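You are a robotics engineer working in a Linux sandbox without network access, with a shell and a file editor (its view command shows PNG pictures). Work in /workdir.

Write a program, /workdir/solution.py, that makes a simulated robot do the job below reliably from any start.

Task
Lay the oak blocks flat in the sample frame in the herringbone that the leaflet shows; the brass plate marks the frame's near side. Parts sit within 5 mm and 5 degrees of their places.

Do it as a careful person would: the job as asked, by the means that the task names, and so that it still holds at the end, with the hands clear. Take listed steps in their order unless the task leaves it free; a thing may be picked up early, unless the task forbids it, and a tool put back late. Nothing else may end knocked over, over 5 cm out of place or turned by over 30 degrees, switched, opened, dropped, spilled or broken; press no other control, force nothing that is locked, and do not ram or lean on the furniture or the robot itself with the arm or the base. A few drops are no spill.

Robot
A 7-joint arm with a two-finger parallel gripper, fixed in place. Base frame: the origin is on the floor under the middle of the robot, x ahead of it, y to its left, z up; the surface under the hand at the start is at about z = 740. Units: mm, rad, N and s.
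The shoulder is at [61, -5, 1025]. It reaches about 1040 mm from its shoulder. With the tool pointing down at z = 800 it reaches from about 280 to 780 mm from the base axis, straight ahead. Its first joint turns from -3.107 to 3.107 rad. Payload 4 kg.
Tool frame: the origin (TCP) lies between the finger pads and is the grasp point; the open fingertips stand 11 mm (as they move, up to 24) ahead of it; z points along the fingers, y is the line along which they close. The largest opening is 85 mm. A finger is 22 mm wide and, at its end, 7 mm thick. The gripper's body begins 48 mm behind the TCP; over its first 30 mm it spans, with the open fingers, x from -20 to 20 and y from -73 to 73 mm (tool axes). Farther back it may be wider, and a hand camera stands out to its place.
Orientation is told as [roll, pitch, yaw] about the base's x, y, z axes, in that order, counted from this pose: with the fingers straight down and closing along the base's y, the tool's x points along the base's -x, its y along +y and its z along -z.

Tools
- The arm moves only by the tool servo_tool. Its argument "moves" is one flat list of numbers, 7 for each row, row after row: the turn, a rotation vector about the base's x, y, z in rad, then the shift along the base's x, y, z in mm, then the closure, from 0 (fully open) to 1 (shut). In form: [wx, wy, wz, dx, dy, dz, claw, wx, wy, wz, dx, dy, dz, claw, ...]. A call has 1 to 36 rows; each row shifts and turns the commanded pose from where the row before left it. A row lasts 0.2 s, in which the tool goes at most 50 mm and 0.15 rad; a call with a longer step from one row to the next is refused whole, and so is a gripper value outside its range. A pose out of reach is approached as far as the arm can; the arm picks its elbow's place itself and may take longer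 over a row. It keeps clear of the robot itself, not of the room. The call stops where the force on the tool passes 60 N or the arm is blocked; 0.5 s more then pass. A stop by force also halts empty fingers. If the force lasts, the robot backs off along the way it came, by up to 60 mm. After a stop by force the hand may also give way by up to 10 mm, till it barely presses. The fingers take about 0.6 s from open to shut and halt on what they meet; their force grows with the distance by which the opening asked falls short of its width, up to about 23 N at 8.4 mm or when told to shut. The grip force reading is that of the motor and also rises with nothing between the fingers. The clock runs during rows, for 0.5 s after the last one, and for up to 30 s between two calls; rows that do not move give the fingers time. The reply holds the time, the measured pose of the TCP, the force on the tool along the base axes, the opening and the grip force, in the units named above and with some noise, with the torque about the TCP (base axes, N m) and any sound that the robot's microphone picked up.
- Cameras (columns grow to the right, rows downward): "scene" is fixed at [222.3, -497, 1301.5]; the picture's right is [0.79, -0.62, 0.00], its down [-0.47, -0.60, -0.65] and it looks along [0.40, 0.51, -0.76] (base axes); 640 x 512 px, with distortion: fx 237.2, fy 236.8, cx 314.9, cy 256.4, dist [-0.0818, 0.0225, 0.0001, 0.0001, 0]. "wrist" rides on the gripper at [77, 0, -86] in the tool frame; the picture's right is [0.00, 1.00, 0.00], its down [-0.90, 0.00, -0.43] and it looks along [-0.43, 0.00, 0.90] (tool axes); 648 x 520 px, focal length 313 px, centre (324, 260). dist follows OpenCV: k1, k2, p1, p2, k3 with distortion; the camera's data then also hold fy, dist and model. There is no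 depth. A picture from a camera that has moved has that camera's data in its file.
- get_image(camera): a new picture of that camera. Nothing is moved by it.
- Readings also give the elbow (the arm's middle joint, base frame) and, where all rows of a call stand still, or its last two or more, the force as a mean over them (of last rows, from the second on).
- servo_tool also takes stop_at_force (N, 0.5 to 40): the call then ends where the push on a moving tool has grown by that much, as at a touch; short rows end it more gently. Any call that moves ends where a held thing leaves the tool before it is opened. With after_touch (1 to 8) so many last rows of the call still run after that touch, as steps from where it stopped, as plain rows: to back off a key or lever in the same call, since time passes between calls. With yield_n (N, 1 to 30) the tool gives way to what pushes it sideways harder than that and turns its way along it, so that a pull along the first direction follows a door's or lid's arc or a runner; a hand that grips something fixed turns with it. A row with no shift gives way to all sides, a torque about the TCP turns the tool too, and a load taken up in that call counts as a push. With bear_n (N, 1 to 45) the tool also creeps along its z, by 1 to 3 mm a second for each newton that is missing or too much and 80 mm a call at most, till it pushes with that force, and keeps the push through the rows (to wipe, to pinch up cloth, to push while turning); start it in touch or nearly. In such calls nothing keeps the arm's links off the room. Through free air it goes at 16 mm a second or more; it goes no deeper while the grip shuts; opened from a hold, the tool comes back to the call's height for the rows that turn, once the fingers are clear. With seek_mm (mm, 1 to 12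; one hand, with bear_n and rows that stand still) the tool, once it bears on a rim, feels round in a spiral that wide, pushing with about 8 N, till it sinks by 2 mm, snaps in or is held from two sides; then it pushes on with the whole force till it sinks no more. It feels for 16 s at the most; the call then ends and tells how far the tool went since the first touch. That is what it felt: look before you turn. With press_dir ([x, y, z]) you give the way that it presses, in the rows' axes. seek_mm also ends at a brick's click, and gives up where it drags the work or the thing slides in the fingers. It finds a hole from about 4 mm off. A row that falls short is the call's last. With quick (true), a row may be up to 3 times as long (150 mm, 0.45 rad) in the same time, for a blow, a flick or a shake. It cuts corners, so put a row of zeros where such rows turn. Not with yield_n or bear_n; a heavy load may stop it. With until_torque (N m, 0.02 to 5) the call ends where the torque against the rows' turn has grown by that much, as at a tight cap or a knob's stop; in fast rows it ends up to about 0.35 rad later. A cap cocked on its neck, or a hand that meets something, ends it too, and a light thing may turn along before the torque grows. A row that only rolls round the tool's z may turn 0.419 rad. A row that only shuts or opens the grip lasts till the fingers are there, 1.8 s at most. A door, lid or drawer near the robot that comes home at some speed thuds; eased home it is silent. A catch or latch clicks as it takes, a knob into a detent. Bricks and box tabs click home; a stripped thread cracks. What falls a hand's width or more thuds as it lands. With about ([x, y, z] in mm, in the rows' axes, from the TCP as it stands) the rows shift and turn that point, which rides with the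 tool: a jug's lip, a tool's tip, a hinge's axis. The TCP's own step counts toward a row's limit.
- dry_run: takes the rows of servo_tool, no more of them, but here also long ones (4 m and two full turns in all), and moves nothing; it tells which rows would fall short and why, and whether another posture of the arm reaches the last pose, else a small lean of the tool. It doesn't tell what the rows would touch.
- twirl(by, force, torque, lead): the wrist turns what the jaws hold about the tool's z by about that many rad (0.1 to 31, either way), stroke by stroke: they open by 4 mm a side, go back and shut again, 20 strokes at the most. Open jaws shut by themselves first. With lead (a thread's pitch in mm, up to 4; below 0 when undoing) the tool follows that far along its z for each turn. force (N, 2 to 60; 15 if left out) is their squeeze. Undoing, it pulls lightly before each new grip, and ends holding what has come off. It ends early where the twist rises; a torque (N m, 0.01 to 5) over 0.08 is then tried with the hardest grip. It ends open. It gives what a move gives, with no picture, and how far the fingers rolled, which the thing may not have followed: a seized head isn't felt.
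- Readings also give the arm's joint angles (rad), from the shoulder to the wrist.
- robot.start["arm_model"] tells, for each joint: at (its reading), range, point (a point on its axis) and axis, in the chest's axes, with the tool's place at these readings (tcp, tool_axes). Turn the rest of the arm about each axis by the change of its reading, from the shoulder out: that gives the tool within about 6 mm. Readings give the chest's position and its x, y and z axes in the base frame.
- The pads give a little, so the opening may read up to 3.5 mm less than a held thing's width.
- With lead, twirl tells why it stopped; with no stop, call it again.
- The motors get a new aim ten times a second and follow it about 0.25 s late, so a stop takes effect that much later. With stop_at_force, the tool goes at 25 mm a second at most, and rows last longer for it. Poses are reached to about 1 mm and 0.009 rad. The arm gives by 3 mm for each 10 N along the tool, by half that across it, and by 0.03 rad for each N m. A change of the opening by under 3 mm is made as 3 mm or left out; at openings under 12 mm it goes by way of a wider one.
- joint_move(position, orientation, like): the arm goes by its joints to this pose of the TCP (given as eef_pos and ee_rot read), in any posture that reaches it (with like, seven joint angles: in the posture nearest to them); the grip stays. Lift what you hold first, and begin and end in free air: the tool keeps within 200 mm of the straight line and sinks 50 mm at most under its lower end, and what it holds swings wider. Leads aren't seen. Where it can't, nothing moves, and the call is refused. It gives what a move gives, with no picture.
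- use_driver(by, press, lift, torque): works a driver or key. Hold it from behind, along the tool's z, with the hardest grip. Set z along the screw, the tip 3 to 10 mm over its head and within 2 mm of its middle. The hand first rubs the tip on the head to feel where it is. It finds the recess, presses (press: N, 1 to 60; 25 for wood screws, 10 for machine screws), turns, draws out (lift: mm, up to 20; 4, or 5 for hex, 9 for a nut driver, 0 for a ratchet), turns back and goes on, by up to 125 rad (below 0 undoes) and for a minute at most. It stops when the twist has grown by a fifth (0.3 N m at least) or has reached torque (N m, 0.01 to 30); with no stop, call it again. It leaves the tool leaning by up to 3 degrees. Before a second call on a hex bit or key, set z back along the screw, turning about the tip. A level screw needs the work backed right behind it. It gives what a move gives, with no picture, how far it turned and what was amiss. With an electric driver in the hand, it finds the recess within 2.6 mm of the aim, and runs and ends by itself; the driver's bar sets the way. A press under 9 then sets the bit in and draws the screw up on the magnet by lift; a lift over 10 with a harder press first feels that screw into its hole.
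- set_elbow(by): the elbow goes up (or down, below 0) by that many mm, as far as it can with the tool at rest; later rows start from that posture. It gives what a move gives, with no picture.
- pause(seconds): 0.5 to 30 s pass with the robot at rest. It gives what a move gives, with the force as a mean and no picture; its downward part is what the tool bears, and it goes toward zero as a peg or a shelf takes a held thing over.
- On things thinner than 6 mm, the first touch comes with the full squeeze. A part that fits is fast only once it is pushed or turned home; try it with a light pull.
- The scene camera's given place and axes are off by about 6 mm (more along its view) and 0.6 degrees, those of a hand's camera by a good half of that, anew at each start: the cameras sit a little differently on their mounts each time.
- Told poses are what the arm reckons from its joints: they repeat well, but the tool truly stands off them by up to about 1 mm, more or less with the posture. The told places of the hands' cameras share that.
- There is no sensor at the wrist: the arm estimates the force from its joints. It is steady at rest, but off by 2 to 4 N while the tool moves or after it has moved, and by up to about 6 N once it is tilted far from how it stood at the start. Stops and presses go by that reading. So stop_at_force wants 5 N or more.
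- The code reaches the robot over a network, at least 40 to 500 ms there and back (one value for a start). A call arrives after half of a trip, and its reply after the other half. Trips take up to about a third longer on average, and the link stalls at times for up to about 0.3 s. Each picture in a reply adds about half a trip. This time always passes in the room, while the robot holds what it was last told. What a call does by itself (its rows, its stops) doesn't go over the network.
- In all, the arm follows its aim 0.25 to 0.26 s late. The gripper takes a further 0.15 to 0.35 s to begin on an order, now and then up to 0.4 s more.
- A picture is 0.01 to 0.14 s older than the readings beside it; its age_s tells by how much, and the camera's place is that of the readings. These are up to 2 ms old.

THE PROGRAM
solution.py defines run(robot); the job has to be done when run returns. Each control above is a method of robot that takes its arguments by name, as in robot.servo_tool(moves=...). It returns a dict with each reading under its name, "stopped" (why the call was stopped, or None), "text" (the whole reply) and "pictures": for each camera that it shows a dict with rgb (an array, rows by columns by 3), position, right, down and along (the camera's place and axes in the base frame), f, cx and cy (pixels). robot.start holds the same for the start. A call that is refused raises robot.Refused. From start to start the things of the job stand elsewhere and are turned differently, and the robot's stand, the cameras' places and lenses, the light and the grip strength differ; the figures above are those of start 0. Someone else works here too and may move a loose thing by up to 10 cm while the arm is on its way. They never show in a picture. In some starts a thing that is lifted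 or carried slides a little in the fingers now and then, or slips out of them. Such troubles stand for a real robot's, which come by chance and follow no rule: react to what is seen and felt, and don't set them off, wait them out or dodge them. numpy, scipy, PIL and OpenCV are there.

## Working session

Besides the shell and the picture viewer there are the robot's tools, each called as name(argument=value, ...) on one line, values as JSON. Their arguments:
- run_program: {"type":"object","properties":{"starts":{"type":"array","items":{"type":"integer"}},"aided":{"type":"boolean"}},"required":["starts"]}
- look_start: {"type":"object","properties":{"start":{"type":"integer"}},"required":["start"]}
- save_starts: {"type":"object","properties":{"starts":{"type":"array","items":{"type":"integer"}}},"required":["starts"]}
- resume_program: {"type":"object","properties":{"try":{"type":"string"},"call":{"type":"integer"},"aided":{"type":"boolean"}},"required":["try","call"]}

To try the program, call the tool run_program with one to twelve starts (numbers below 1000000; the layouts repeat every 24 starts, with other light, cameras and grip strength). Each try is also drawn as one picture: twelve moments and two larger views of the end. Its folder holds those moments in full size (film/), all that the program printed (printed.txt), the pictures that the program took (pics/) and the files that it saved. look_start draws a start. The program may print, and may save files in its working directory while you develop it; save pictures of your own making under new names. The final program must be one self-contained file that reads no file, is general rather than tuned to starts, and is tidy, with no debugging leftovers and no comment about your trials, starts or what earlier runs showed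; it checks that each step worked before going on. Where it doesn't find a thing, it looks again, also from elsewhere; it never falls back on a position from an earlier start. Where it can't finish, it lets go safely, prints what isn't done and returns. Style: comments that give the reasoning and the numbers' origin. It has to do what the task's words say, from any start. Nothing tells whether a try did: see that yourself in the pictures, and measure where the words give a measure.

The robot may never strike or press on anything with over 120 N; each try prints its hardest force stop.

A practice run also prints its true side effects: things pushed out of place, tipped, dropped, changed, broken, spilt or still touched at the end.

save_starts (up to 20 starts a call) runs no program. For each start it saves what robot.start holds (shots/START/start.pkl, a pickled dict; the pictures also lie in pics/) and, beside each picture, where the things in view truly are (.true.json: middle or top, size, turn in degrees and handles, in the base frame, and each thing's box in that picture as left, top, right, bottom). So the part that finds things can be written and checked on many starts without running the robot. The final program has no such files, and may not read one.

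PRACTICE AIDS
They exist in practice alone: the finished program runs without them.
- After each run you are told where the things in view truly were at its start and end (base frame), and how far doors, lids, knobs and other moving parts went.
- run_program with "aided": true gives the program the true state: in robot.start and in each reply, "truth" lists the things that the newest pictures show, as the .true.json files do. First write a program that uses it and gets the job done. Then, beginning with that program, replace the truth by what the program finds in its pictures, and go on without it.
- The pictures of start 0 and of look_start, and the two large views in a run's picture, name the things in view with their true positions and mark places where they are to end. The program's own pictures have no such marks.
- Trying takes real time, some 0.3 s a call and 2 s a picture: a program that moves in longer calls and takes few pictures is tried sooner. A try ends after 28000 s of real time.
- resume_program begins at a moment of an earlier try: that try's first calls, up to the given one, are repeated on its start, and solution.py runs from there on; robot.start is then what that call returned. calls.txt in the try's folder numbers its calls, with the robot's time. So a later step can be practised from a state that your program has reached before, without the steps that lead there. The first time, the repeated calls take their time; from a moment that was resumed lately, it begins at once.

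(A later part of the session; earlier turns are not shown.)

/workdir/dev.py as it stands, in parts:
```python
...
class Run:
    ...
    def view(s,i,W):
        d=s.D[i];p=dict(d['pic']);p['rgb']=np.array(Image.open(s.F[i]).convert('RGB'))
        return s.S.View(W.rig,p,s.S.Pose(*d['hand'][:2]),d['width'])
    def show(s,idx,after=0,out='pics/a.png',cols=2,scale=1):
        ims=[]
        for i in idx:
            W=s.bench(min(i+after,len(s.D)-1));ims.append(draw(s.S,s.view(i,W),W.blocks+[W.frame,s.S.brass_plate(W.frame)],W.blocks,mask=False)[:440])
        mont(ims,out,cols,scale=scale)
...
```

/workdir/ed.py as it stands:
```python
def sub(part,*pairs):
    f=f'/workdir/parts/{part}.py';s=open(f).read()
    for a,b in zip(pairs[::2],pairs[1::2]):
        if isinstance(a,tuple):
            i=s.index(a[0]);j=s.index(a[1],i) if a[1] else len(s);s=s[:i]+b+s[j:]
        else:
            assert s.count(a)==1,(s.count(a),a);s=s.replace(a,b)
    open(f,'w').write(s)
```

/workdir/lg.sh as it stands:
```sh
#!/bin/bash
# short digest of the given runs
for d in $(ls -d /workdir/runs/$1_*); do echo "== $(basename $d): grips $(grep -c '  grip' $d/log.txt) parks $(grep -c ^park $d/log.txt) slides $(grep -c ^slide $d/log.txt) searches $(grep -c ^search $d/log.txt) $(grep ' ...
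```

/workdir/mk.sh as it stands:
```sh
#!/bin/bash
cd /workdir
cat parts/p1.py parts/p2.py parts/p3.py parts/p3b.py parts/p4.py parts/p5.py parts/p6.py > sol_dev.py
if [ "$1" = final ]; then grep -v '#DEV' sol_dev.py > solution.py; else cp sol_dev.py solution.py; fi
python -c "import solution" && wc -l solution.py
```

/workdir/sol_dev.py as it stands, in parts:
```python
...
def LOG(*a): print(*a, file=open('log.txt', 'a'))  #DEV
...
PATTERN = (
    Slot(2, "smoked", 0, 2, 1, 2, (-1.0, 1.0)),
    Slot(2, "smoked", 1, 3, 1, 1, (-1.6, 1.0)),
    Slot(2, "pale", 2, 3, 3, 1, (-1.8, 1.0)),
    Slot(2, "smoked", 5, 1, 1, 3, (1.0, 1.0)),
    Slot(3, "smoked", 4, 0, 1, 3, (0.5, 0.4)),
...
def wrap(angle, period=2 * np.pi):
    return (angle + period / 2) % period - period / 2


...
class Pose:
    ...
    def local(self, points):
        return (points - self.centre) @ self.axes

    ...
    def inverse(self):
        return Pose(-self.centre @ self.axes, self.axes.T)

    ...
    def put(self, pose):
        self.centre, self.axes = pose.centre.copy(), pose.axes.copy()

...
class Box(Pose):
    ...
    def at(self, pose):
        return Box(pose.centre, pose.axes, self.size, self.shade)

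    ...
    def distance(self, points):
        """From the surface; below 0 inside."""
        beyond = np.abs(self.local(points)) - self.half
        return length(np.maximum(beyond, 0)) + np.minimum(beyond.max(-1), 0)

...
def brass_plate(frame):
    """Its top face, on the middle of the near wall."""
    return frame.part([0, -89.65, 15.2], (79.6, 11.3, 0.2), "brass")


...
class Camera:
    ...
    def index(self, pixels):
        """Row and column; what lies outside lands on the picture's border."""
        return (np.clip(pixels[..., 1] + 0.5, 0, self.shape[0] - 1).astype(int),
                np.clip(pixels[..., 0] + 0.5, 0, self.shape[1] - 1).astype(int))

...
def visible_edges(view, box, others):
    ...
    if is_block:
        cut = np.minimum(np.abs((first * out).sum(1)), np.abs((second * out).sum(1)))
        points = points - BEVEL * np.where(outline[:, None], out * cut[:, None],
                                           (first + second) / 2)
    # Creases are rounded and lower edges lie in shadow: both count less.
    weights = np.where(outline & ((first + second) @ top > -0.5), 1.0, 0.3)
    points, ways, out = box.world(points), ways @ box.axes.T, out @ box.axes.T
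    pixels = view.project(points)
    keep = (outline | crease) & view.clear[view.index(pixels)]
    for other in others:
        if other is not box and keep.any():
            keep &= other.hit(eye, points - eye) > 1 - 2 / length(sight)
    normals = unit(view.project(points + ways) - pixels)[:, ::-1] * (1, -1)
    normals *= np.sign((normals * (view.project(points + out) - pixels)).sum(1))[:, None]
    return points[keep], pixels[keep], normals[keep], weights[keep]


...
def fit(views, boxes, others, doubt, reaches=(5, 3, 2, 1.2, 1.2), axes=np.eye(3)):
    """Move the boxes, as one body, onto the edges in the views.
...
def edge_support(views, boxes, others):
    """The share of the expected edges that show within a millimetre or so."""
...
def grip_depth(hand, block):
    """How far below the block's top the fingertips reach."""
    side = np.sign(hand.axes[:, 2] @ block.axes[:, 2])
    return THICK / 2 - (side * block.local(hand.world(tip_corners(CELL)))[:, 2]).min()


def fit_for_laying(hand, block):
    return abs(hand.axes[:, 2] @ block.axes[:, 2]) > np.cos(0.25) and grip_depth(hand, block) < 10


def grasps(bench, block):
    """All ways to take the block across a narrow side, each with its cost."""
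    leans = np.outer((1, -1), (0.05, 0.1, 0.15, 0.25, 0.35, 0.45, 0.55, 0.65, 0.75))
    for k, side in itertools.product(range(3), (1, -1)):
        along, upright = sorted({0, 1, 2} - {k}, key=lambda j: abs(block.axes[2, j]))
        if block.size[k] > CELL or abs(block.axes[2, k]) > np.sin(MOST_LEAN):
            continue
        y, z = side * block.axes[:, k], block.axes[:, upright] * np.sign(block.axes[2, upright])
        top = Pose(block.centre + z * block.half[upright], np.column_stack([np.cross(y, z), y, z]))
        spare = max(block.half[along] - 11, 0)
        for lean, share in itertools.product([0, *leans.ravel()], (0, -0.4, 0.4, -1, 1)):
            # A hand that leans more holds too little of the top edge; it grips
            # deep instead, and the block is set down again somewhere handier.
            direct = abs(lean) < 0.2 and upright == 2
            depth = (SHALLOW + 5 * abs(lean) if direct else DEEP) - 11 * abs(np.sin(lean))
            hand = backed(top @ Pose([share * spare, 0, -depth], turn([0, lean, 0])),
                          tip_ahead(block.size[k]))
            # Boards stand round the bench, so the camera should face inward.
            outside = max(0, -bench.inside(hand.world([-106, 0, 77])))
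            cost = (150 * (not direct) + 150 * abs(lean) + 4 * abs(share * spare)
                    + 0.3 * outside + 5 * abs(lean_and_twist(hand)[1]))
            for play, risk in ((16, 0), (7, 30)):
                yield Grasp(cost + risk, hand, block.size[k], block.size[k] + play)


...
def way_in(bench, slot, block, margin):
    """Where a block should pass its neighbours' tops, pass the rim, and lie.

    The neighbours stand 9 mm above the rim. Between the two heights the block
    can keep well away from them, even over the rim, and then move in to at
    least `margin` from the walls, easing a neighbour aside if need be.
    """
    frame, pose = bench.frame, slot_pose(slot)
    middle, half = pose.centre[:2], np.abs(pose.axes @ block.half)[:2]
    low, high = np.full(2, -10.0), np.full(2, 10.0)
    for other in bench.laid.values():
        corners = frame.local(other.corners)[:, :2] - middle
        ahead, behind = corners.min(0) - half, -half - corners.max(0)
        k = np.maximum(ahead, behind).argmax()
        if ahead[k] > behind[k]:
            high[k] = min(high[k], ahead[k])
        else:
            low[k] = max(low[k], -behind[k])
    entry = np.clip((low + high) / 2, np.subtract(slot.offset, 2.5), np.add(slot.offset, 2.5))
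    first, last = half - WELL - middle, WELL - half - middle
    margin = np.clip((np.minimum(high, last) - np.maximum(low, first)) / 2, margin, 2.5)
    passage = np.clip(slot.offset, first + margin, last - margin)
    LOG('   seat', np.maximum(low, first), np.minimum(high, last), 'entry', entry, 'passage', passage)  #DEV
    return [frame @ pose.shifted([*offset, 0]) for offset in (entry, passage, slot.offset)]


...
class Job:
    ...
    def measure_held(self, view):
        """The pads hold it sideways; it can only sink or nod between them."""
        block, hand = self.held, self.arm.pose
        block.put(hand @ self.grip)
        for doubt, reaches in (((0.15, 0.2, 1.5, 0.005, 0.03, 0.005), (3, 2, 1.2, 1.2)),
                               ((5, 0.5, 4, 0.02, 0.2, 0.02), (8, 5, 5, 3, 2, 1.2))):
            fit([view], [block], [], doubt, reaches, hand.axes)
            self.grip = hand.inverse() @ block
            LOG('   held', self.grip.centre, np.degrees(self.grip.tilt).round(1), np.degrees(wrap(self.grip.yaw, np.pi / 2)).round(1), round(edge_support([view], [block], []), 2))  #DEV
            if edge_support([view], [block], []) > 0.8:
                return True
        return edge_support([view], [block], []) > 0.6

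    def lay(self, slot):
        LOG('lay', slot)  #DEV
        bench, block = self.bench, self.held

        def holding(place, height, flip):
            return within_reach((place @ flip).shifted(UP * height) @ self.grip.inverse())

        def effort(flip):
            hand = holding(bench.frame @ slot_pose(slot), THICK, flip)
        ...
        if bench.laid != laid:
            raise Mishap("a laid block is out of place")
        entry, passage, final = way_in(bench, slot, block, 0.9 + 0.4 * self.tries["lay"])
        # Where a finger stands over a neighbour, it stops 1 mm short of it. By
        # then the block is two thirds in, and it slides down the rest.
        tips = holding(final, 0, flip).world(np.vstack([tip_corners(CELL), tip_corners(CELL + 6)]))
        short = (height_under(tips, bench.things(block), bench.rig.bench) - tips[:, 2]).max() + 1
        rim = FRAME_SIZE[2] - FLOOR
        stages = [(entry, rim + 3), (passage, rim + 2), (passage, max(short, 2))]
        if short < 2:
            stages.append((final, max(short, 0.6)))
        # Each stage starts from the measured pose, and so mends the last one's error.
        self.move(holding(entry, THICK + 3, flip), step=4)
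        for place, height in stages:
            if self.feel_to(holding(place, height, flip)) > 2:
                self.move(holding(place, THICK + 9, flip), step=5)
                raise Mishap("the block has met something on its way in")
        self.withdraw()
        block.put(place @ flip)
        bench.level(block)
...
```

View /workdir/pics/a.png

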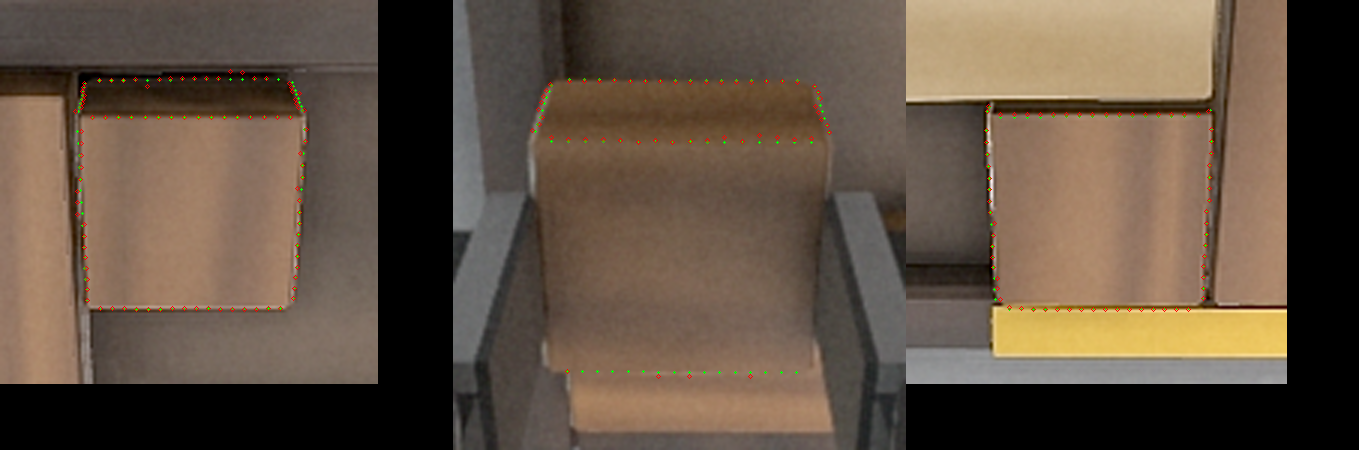

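```bash
cd /workdir && grep -B10 "look 16 " runs/013_start0/log.txt | cut -c1-180;  grep -B12 "laid \[ 0.05 -0.94" runs/013_start2/log.txt | head -8| cut -c1-180; grep -h -B8 "grip \[-48" runs/013_start2/log.txt | grep take; grep -c "stopped in" runs/013*/log.txt
```

```text
   frame [-0.31  0.39  0.  ] -0.07 1.0
   held [ -0.17   0.05 -25.95] 0.0 0.0 1.0
   seat [ -1.74 -10.  ] [10.  1.] entry [0.9 0. ] passage [-1.6 -1.5]
      mv 93.2 3 [649.18 -10.55 816.58] err [ 0.04 -0.38 -0.19] [ 2.36 -3.93  2.32] F [-2.2, -2.7, -0.5] w 39.2 q7 0.119 
      mv 94.7 4 [648.78 -10.35 807.18] err [-0.36 -0.18 -0.59] [ 2.36 -3.93  2.32] F [-0.5, -2.0, -0.2] w 39.2 q7 0.12 
      mv 96.0 3 [648.18  -8.05 807.78] err [ 0.57 -0.37  1.01] [ 0.36 -3.95  2.31] F [-1.6, -2.0, -0.1] w 39.2 q7 0.115 
      mv 97.4 4 [647.08  -7.85 800.59] err [-0.54 -0.17 -0.88] [-2.83 11.01  2.31] F [-1.5, -4.6, 1.4] w 39.2 q7 0.112 
      mv 99.0 1 [647.28  -7.34 800.79] err [-0.12  0.4  -0.33] [ 0.33  5.63 -3.62] F [-2.1, -1.2, -1.0] w 45.5 q7 0.106 
      mv 100.2 3 [647.28  -6.74 815.89] err [-0.04  0.52  0.1 ] [-1.95  0.   -0.01] F [-3.3, -3.2, -1.1] w 45.5 q7 0.105 
      mv 101.8 2 [647.18  -6.04 840.49] err [-0.17  0.52 -0.4 ] [ 0.05  0.02 -0.02] F [-1.1, -1.6, 0.2] w 70.4 q7 0.099 
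      look 16 cpu 13
   held [  0.14  -0.93 -24.8 ] 0.0 -0.2 1.0
   seat [ -1.64 -10.  ] [10.  1.] entry [0.7 0. ] passage [-1.8 -1.5]
      mv 235.2 3 [423.57  52.23 815.39] err [ 0.17 -0.1  -0.15] [ 4.24 -2.09 -0.14] F [0.3, -1.2, -0.1] w 39.3 q7 -0.082 
      mv 236.8 4 [423.87  52.33 806.89] err [ 0.47 -0.    0.35] [ 0.87  5.23 -1.15] F [0.1, -0.4, -0.5] w 39.3 q7 -0.094 
      mv 238.0 3 [422.66  50.43 805.99] err [1.2  0.28 0.45] [ 3.58 -3.36 -4.14] F [2.7, 2.3, -0.4] w 39.3 q7 -0.094 
      mv 239.7 5 [422.77  50.63 795.39] err [1.3  0.48 0.85] [-1.13 -1.7   0.85] F [5.4, 1.7, 1.8] w 39.3 q7 -0.131 
      mv 241.0 3 [422.68  51.23 794.3 ] err [ 1.96 -1.31  1.16] [-3.64 -0.41  4.85] F [6.3, -0.6, 5.1] w 39.3 q7 -0.136 
      mv 243.2 1 [422.77  51.33 794.3 ] err [ 0.1  0.1 -0. ] [ 1.9   0.61 -2.  ] F [0.0, 0.3, -0.1] w 45.6 q7 -0.134 
runs/013_start0/log.txt:2
runs/013_start2/log.txt:3
```

```bash
cd /workdir && python - <<'EOF'
from ed import sub
sub('p2','''    keep = (outline | crease) & view.clear[view.index(pixels)]
''','''    keep = (outline | crease) & view.clear[view.index(pixels)]
    if box.shade == "frame":
        keep &= brass_plate(box).distance(points) > 6
''')
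sub('p5',"direct = abs(lean) < 0.2 and upright == 2","direct = abs(lean) < 0.2 and abs(share * spare) < 25 and upright == 2",
"    return abs(hand.axes[:, 2] @ block.axes[:, 2]) > np.cos(0.25) and grip_depth(hand, block) < 10",
"    return abs(hand.axes[:, 2] @ block.axes[:, 2]) > np.cos(0.25) and grip_depth(hand, block) < 10",
'''    margin = np.clip((np.minimum(high, last) - np.maximum(low, first)) / 2, margin, 2.5)
    passage = np.clip(slot.offset, first + margin, last - margin)
''','''    closing = np.minimum(high, last) - np.maximum(low, first) < 7
    margin = np.where(closing, margin, 2.5)
    passage = np.clip(slot.offset, first + margin, last - margin)
''')
sub('p6',('        stages = [(entry, rim + 3)','        # Each stage'),'''        stages = [(entry, rim + 3), (passage, rim + 2), (passage, max(short, 0.6))]
        if slot.step == PATTERN[0].step:
            stages[-1:] = (passage, max(short, 2)), (final, max(short, 0.6))
''',("        for doubt, reaches in (((0.15","    def lay("),'''        wide = block.at(block)
        fit([view], [block], [], (0.2, 0.2, 1.5, 0.005, 0.03, 0.005), (3, 3, 2, 1.2, 1.2), hand.axes)
        support = edge_support([view], [block], [])
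        # Over a neighbour of its own shade a third of its edges may not show.
        if support < 0.55:
            fit([view], [wide], [], (4, 0.5, 3, 0.02, 0.15, 0.02), (8, 5, 5, 3, 2, 1.2), hand.axes)
            LOG('   WIDE', support, hand.local(wide.centre), wide.tilt, edge_support([view], [wide], []))  #DEV
            if edge_support([view], [wide], []) < 0.75:
                return False
            block.put(wide)
        self.grip = hand.inverse() @ block
        LOG('   held', self.grip.centre, np.degrees(self.grip.tilt).round(1), np.degrees(wrap(self.grip.yaw, np.pi / 2)).round(1), round(support, 2))  #DEV
        return True

''')
EOF
./mk.sh
```

```text
1704 solution.py
```

run_program(starts=[1,5,14,23,16,4])

```text
start 1: the program ran to its end; ended at 571 s after 306 calls; force stops 0; side effects: none; picture: runs/014_start1/film.png
truly, at the start (base frame, mm): sample frame middle [469.0, -53.0, 755.0], turned -38.0 degrees; short smoked oak block middle [459.0, -275.0, 750.0], turned -172.0 degrees; square smoked oak block middle [633.0, -290.0, 750.0], turned 152.0 degrees; long pale oak block middle [572.0, 324.0, 750.0], turned -153.0 degrees; long smoked oak block middle [500.0, 199.0, 750.0], turned 1.0 degrees; long pale oak block middle [670.0, -407.0, 750.0], turned -106.0 degrees; long smoked oak block middle [739.0, -269.0, 750.0], turned 144.0 degrees; long pale oak block middle [695.0, 155.0, 750.0], turned -3.0 degrees; short smoked oak block middle [704.0, 333.0, 750.0], turned -43.0 degrees; short pale oak block middle [470.0, -414.0, 750.0], turned -82.0 degrees; square smoked oak block middle [744.0, -135.0, 750.0], turned 31.0 degrees; square pale oak block middle [704.0, 10.0, 750.0], turned 127.0 degrees
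truly, at the end (base frame, mm): sample frame middle [470.0, -52.0, 755.0], turned -39.0 degrees; short smoked oak block middle [417.0, 43.0, 768.0], turned -129.0 degrees; square smoked oak block middle [461.0, 34.0, 768.0], turned -129.0 degrees; long pale oak block middle [523.0, -15.0, 768.0], turned 141.0 degrees; long smoked oak block middle [562.0, -98.0, 768.0], turned -129.0 degrees; long pale oak block middle [468.0, -22.0, 768.0], turned -39.0 degrees; long smoked oak block middle [505.0, -104.0, 768.0], turned -129.0 degrees; long pale oak block middle [412.0, -28.0, 768.0], turned -38.0 degrees; short smoked oak block middle [462.0, -94.0, 768.0], turned -129.0 degrees; short pale oak block middle [371.0, -47.0, 768.0], turned 141.0 degrees; square smoked oak block middle [419.0, -85.0, 768.0], turned 51.0 degrees; square pale oak block middle [511.0, -159.0, 768.0], turned 141.0 degrees
11 of 11 blocks lie in their places.

start 5: the program ran to its end; ended at 363 s after 184 calls; force stops 0; side effects: none; picture: runs/014_start5/film.png
truly, at the start (base frame, mm): sample frame middle [649.0, 118.0, 755.0], turned -80.0 degrees; short smoked oak block middle [388.0, -121.0, 750.0], turned -33.0 degrees; square smoked oak block middle [474.0, 82.0, 750.0], turned 90.0 degrees; long pale oak block middle [528.0, 499.0, 750.0], turned 58.0 degrees; long smoked oak block middle [548.0, 356.0, 750.0], turned 41.0 degrees; long pale oak block middle [692.0, -261.0, 750.0], turned -25.0 degrees; long smoked oak block middle [588.0, -120.0, 750.0], turned 123.0 degrees; long pale oak block middle [372.0, 129.0, 750.0], turned -126.0 degrees; short smoked oak block middle [671.0, 393.0, 750.0], turned -75.0 degrees; short pale oak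 block middle [774.0, -99.0, 750.0], turned -95.0 degrees; square smoked oak block middle [395.0, -238.0, 750.0], turned -61.0 degrees; square pale oak block middle [876.0, 330.0, 750.0], turned -32.0 degrees
truly, at the end (base frame, mm): sample frame middle [649.0, 118.0, 755.0], turned -80.0 degrees; short smoked oak block middle [673.0, 224.0, 768.0], turned 10.0 degrees; square smoked oak block middle [699.0, 188.0, 768.0], turned -170.0 degrees; long pale oak block middle [621.0, 172.0, 768.0], turned 100.0 degrees; long smoked oak block middle [686.0, 22.0, 768.0], turned 10.0 degrees; long pale oak block middle [667.0, 141.0, 768.0], turned 99.0 degrees; long smoked oak block middle [641.0, 54.0, 768.0], turned -170.0 degrees; long pale oak block middle [712.0, 110.0, 768.0], turned -80.0 degrees; short smoked oak block middle [615.0, 90.0, 768.0], turned -170.0 degrees; short pale oak block middle [774.0, -99.0, 750.0], turned -95.0 degrees; square smoked oak block middle [588.0, 127.0, 768.0], turned 9.0 degrees; square pale oak block middle [876.0, 330.0, 750.0], turned -32.0 degrees; leaflet middle [930.0, 51.0, 873.0], turned -95.0 degrees
9 of 11 blocks lie in their places.

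start 14: the program ran to its end; ended at 640 s after 300 calls; force stops 0; side effects: none; picture: runs/014_start14/film.png
truly, at the start (base frame, mm): sample frame middle [496.0, 150.0, 755.0], turned -87.0 degrees; short smoked oak block middle [449.0, -215.0, 750.0], turned -35.0 degrees; square smoked oak block middle [566.0, -266.0, 750.0], turned 19.0 degrees; long pale oak block middle [608.0, 373.0, 750.0], turned -119.0 degrees; long smoked oak block middle [385.0, 407.0, 750.0], turned 17.0 degrees; long pale oak block middle [553.0, -91.0, 750.0], turned 58.0 degrees; long smoked oak block middle [668.0, 22.0, 750.0], turned 112.0 degrees; long pale oak block middle [814.0, 428.0, 750.0], turned 108.0 degrees; short smoked oak block middle [585.0, 532.0, 750.0], turned 49.0 degrees; short pale oak block middle [698.0, -199.0, 750.0], turned -92.0 degrees; square smoked oak block middle [643.0, 208.0, 750.0], turned -153.0 degrees; square pale oak block middle [682.0, 507.0, 750.0], turned -53.0 degrees; leaflet middle [868.0, 89.0, 873.0], turned -84.0 degrees
truly, at the end (base frame, mm): sample frame middle [496.0, 150.0, 755.0], turned -87.0 degrees; short smoked oak block middle [532.0, 253.0, 768.0], turned 3.0 degrees; square smoked oak block middle [566.0, -266.0, 750.0], turned 19.0 degrees; long pale oak block middle [558.0, 134.0, 768.0], turned -87.0 degrees; long smoked oak block middle [523.0, 51.0, 768.0], turned 3.0 degrees; long pale oak block middle [553.0, -91.0, 750.0], turned 58.0 degrees; long smoked oak block middle [480.0, 88.0, 768.0], turned 3.0 degrees; long pale oak block middle [814.0, 428.0, 750.0], turned 108.0 degrees; short smoked oak block middle [585.0, 532.0, 750.0], turned 49.0 degrees; short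 pale oak block middle [698.0, -199.0, 750.0], turned -92.0 degrees; square smoked oak block middle [553.0, 214.0, 768.0], turned -176.0 degrees; square pale oak block middle [682.0, 507.0, 750.0], turned -53.0 degrees; leaflet middle [868.0, 89.0, 873.0], turned -84.0 degrees
5 of 11 blocks lie in their places.

start 23: the program ran to its end; ended at 601 s after 281 calls; force stops 0; side effects: none; picture: runs/014_start23/film.png
truly, at the start (base frame, mm): sample frame middle [721.0, -30.0, 755.0], turned 90.0 degrees; short smoked oak block middle [519.0, 11.0, 750.0], turned 38.0 degrees; square smoked oak block middle [669.0, -284.0, 750.0], turned -147.0 degrees; long pale oak block middle [552.0, 328.0, 750.0], turned 11.0 degrees; long smoked oak block middle [766.0, 204.0, 750.0], turned -97.0 degrees; long pale oak block middle [782.0, -229.0, 750.0], turned 166.0 degrees; long smoked oak block middle [532.0, -136.0, 750.0], turned -105.0 degrees; long pale oak block middle [733.0, 449.0, 750.0], turned -100.0 degrees; short smoked oak block middle [561.0, 214.0, 750.0], turned 154.0 degrees; short pale oak block middle [521.0, -277.0, 750.0], turned -126.0 degrees; square smoked oak block middle [516.0, -367.0, 750.0], turned -95.0 degrees; square pale oak block middle [672.0, 181.0, 750.0], turned 178.0 degrees
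truly, at the end (base frame, mm): sample frame middle [721.0, -30.0, 755.0], turned 90.0 degrees; short smoked oak block middle [680.0, -130.0, 768.0], turned 0.0 degrees; square smoked oak block middle [660.0, -91.0, 768.0], turned 180.0 degrees; long pale oak block middle [660.0, -11.0, 768.0], turned -90.0 degrees; long smoked oak block middle [741.0, 30.0, 768.0], turned 179.0 degrees; long pale oak block middle [699.0, -50.0, 768.0], turned -90.0 degrees; long smoked oak block middle [700.0, 71.0, 768.0], turned 0.0 degrees; long pale oak block middle [739.0, -89.0, 768.0], turned -90.0 degrees; short smoked oak block middle [760.0, -10.0, 768.0], turned 179.0 degrees; short pale oak block middle [780.0, -110.0, 768.0], turned -91.0 degrees; square smoked oak block middle [780.0, -49.0, 768.0], turned 180.0 degrees; square pale oak block middle [781.0, 69.0, 768.0], turned 90.0 degrees; leaflet middle [1032.0, 163.0, 873.0], turned -94.0 degrees
10 of 11 blocks lie in their places.

start 16: the program ran to its end; ended at 432 s after 256 calls; force stops 0; side effects: none; picture: runs/014_start16/film.png
truly, at the start (base frame, mm): sample frame middle [565.0, 59.0, 755.0], turned -89.0 degrees; short smoked oak block middle [417.0, -341.0, 750.0], turned 79.0 degrees; square smoked oak block middle [333.0, -132.0, 750.0], turned -111.0 degrees; long pale oak block middle [396.0, 356.0, 750.0], turned 125.0 degrees; long smoked oak block middle [626.0, 377.0, 750.0], turned -112.0 degrees; long pale oak block middle [637.0, -353.0, 750.0], turned -40.0 degrees; long smoked oak block middle [490.0, -135.0, 750.0], turned -12.0 degrees; long pale oak block middle [576.0, 248.0, 750.0], turned 11.0 degrees; short smoked oak block middle [704.0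, 168.0, 750.0], turned 92.0 degrees; short pale oak block middle [401.0, 24.0, 750.0], turned -171.0 degrees; square smoked oak block middle [562.0, -243.0, 750.0], turned 28.0 degrees; square pale oak block middle [633.0, -144.0, 750.0], turned -15.0 degrees
truly, at the end (base frame, mm): sample frame middle [565.0, 59.0, 755.0], turned -89.0 degrees; short smoked oak block middle [527.0, 38.0, 768.0], turned 1.0 degrees; square smoked oak block middle [625.0, 121.0, 768.0], turned 2.0 degrees; long pale oak block middle [586.0, 80.0, 768.0], turned 92.0 degrees; long smoked oak block middle [548.0, -1.0, 768.0], turned 1.0 degrees; long pale oak block middle [545.0, 118.0, 768.0], turned -89.0 degrees; long smoked oak block middle [589.0, -41.0, 768.0], turned 1.0 degrees; long pale oak block middle [627.0, 42.0, 768.0], turned -89.0 degrees; short smoked oak block middle [604.0, 160.0, 768.0], turned 2.0 degrees; short pale oak block middle [505.0, 137.0, 768.0], turned 92.0 degrees; square smoked oak block middle [507.0, 77.0, 768.0], turned 1.0 degrees; square pale oak block middle [509.0, -42.0, 768.0], turned -89.0 degrees; leaflet middle [852.0, 36.0, 873.0], turned -89.0 degrees
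11 of 11 blocks lie in their places.

start 4: the program ran to its end; ended at 760 s after 372 calls; force stops 0; side effects: none; picture: runs/014_start4/film.png
truly, at the start (base frame, mm): sample frame middle [675.0, 96.0, 755.0], turned -89.0 degrees; short smoked oak block middle [398.0, -206.0, 750.0], turned -19.0 degrees; square smoked oak block middle [632.0, -317.0, 750.0], turned 169.0 degrees; long pale oak block middle [452.0, 456.0, 750.0], turned -61.0 degrees; long smoked oak block middle [500.0, 204.0, 750.0], turned 74.0 degrees; long pale oak block middle [579.0, -186.0, 750.0], turned -30.0 degrees; long smoked oak block middle [558.0, -95.0, 750.0], turned -6.0 degrees; long pale oak block middle [698.0, 403.0, 750.0], turned 179.0 degrees; short smoked oak block middle [686.0, 301.0, 750.0], turned 59.0 degrees; short pale oak block middle [730.0, -171.0, 750.0], turned 109.0 degrees; square smoked oak block middle [822.0, -172.0, 750.0], turned 102.0 degrees; square pale oak block middle [823.0, 185.0, 750.0], turned -48.0 degrees
truly, at the end (base frame, mm): sample frame middle [675.0, 97.0, 755.0], turned -89.0 degrees; short smoked oak block middle [637.0, 75.0, 768.0], turned 1.0 degrees; square smoked oak block middle [735.0, 159.0, 768.0], turned -179.0 degrees; long pale oak block middle [655.0, 155.0, 768.0], turned -89.0 degrees; long smoked oak block middle [657.0, 36.0, 768.0], turned 1.0 degrees; long pale oak block middle [736.0, 80.0, 768.0], turned -89.0 degrees; long smoked oak block middle [698.0, -4.0, 768.0], turned 1.0 degrees; long pale oak block middle [696.0, 117.0, 768.0], turned 91.0 degrees; short smoked oak block middle [714.0, 198.0, 768.0], turned 1.0 degrees; short pale oak block middle [730.0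, -171.0, 750.0], turned 109.0 degrees; square smoked oak block middle [616.0, 115.0, 768.0], turned -179.0 degrees; square pale oak block middle [618.0, -5.0, 768.0], turned -88.0 degrees; leaflet middle [984.0, 58.0, 873.0], turned -94.0 degrees
10 of 11 blocks lie in their places.
```

```bash
cd /workdir; ./lg.sh 014
```

```text
== 014_start1: grips 16 parks 2 slides 0 searches 4       look 84 cpu 40
 1 does not show where it should be; 2 has slipped out of the fingers; 1 is not in the fingers as meant;
== 014_start14: grips 7 parks 1 slides 86 searches 13       look 110 cpu 111
 5 does not show where it should be; 1 has slipped out of the fingers; 1 is not in the fingers as meant; 86 there is no room for the fingertips;
== 014_start16: grips 13 parks 0 slides 0 searches 3       look 69 cpu 35
 2 has slipped out of the fingers; 1 is not in the fingers as meant;
== 014_start23: grips 12 parks 1 slides 84 searches 6       look 83 cpu 47
 4 can be neither gripped nor slid; 84 there is no room for the fingertips;
== 014_start4: grips 12 parks 2 slides 0 searches 11       look 128 cpu 117
 6 does not show where it should be;
== 014_start5: grips 9 parks 0 slides 99 searches 1       look 48 cpu 27
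 1 does not show where it should be; 99 there is no room for the fingertips;
```

```bash
cd /workdir && f(){ grep -v -E "^      mv" runs/014_start$1/log.txt | cut -c1-130; }; echo 5; f 5 | grep -m2 -B4 -A2 -E "^slide|forget"; echo 14; f 14 | grep -m4 -B3 -A4 -E "forget"; f 14 | grep ^slide | uniq -c; echo 23; f 23 | grep -m2 -B7 -A5 -E "forget"; echo 4; f 4 | grep -m2 -B3 -A12 -E "forget"; for s in 1 16; do echo $s; f $s | grep -B4 -E "as meant|does not show"; done
```

```text
5
   laid [ 0.38  0.66 -0.  ] -0.1
take long smoked block [ 578.86 -106.47  748.56] cost 4 tilt 0.0
      look 25 cpu 18
   measure long smoked block [ 582.84 -110.78  750.75] -56.6 7.9 [0.88 0.16 0.6 ]
   forget long smoked block [ 578.86 -106.47  748.56]
MISHAP a long smoked block does not show where it should be
search Counter({('smoked', (119.0, 39.0, 20.0)): 1}) [array([ 578.86, -106.47,  758.56])]
--
   seat [-10.  -1.] [1.24 1.97] entry [-1.  -1.8] passage [1.5 0.7]
      look 48 cpu 27
   measure square smoked block [587.18 127.47 766.56] 9.1 0.0 [0.97 0.   0.99]
   laid [ 0.85  0.66 -0.  ] -0.5
slide short pale block [772.93 -97.83 748.56] [-19.32  22.95   0.  ]
MISHAP there is no room for the fingertips
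slide short pale block [772.93 -97.83 748.56] [-19.32  22.95   0.  ]
14
   measure long pale block [607.88 372.71 749.92] -119.3 0.0 [0.99 0.   0.99]
   grip [ -0.09  -0.26 -27.34] 0.0 -0.1
lay Slot(step=2, shade='pale', column=2, row=3, columns=3, rows=1, offset=(-1.8, 1.0))
   forget long pale block [601.45 347.23 843.62]
MISHAP a long pale block has slipped out of the fingers
search Counter({('pale', (119.0, 39.0, 20.0)): 1}) [array([601.45, 347.23, 759.92])]
      look 28 cpu 44
      look 29 cpu 45
--
take long smoked block [655.96  16.83 773.97] cost 12 tilt 0.51
      look 39 cpu 50
   measure long smoked block [657.93  15.2  773.16] -55.5 27.2 [0.81 0.   0.5 ]
   forget long smoked block [655.96  16.83 773.97]
MISHAP a long smoked block does not show where it should be
search Counter({('smoked', (119.0, 39.0, 20.0)): 1}) [array([655.96,  16.83, 759.92])]
      look 40 cpu 50
      look 41 cpu 50
      look 42 cpu 51
   measure long pale block [ 679.53 -180.95  781.67] 111.2 33.8 [0.37 0.23 0.04]
   forget long pale block [ 678.18 -181.53  781.48]
  lead smoked [684.89 -15.42 759.92] 3 [3648.4]
   measure long smoked block [668.45  22.13 749.92] -68.2 0.0 [0.97 0.   0.98]
  lead pale [ 699.14 -170.    759.92] 2 [5743.27]
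   measure long pale block [ 698.14 -219.58  749.92] -91.3 0.0 [0.97 0.   1.  ]
--
   measure long pale block [ 697.81 -219.01  749.92] -91.8 0.0 [0.69 0.   0.65]
      look 52 cpu 58
   measure long pale block [ 697.43 -218.75  749.92] -92.4 0.0 [0.68 0.   0.59]
   forget long pale block [ 697.81 -219.01  749.92]
MISHAP a long pale block is not in the fingers as meant
search Counter({('pale', (119.0, 39.0, 20.0)): 1}) [array([ 697.81, -219.01,  759.92])]
      look 53 cpu 59
      look 54 cpu 59
     86 slide long pale block [814.75 427.8  749.92] [-171.02  -56.14    0.  ]
23
   measure long smoked block [767.06 203.97 750.46] -97.4 0.0 [0.94 0.   1.  ]
   grip [  2.29   0.87 -26.92] 8.8 -0.1
lay Slot(step=3, shade='smoked', column=4, row=0, columns=1, rows=3, offset=(0.5, 0.4))
      look 27 cpu 19
   frame [-0.23  0.22  0.  ] -0.04 1.0
   held [  2.19   0.87 -25.91] 7.9 0.1 1.0
   measure square smoked block [761.14 165.49 750.46] -7.1 0.0 [0. 0. 0.]
   forget square smoked block [761.14 165.49 750.46]
   seat [-10.  -1.] [1.62 1.48] entry [-2.  -2.1] passage [0.5 0.4]
      look 28 cpu 19
   measure long smoked block [740.43  31.11 768.46] 179.9 0.0 [1.   0.   0.98]
   laid [ 0.5   0.02 -0.  ] 0.3
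search Counter({('smoked', (39.0, 39.0, 20.0)): 1}) [array([761.14, 165.49, 760.46])]
--
  end [ 0.41 -0.26 -0.  ]
  end [ 0.12  0.98 -0.  ]
  end [ 0.34  0.81 -0.  ]
  end [ 0.47  0.85 -0.  ]
  end [ 1.2   1.65 -0.11]
  end [ 0.23  0.49 -0.  ]
  end [-0.16  0.29 -0.  ]
   forget square smoked block [779.28 -48.29 768.35]
MISHAP a square smoked block can be neither gripped nor slid
search Counter({('smoked', (39.0, 39.0, 20.0)): 1}) [array([779.28, -48.29, 760.46])]
      look 72 cpu 39
      look 73 cpu 39
      look 74 cpu 39
4
take long pale block [ 736.56 -190.73  749.21] cost 8 tilt 0.0
      look 38 cpu 26
   measure long pale block [ 736.52 -190.31  749.21] 108.8 0.0 [0.64 0.   0.6 ]
   forget long pale block [ 736.56 -190.73  749.21]
MISHAP a long pale block does not show where it should be
search Counter({('pale', (119.0, 39.0, 20.0)): 1}) [array([ 736.56, -190.73,  759.21])]
      look 39 cpu 26
      look 40 cpu 26
      look 41 cpu 26
  lead pale [ 729.39 -168.23  759.21] 3 [7992.18]
   measure long pale block [ 723.43 -152.07  749.21] 108.9 0.0 [0.65 0.   0.58]
search Counter({('pale', (119.0, 39.0, 20.0)): 1}) []
      look 42 cpu 30
      look 43 cpu 30
      look 44 cpu 30
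      look 45 cpu 30
--
take long pale block [ 736.66 -190.6   749.21] cost 8 tilt 0.0
      look 51 cpu 45
   measure long pale block [ 736.32 -189.99  749.21] -71.1 0.0 [0.65 0.   0.6 ]
   forget long pale block [ 736.66 -190.6   749.21]
MISHAP a long pale block does not show where it should be
search Counter({('pale', (119.0, 39.0, 20.0)): 1}) [array([ 736.66, -190.6 ,  759.21])]
      look 52 cpu 45
      look 53 cpu 45
      look 54 cpu 45
  lead pale [ 729.32 -168.27  759.21] 3 [8072.76]
   measure long pale block [ 723.42 -151.96  749.21] -71.2 0.0 [0.65 0.   0.57]
search Counter({('pale', (119.0, 39.0, 20.0)): 1}) []
      look 55 cpu 48
      look 56 cpu 48
      look 57 cpu 49
      look 58 cpu 49
1
take square smoked block [459.69  34.71 771.74] cost 4 tilt 0.06
      look 17 cpu 14
   measure square smoked block [459.75  32.24 769.31] -128.1 4.3 [0.99 0.   0.97]
   forget square smoked block [459.75  32.24 769.31]
MISHAP a square smoked block is not in the fingers as meant
--
   held [  0.21   0.14 -29.08] 88.5 -0.0 1.0
      look 57 cpu 28
   measure long pale block [599.02  79.48 761.55] 153.8 42.2 [0.81 0.1  0.15]
   forget long pale block [600.03  78.97 761.61]
MISHAP a long pale block does not show where it should be
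16
take long smoked block [ 489.07 -135.81  750.24] cost 0 tilt 0.0
      look 26 cpu 18
   measure long smoked block [ 489.19 -135.93  750.24] -11.9 0.0 [0.98 0.   0.99]
   forget long smoked block [ 489.19 -135.93  750.24]
MISHAP a long smoked block is not in the fingers as meant
```

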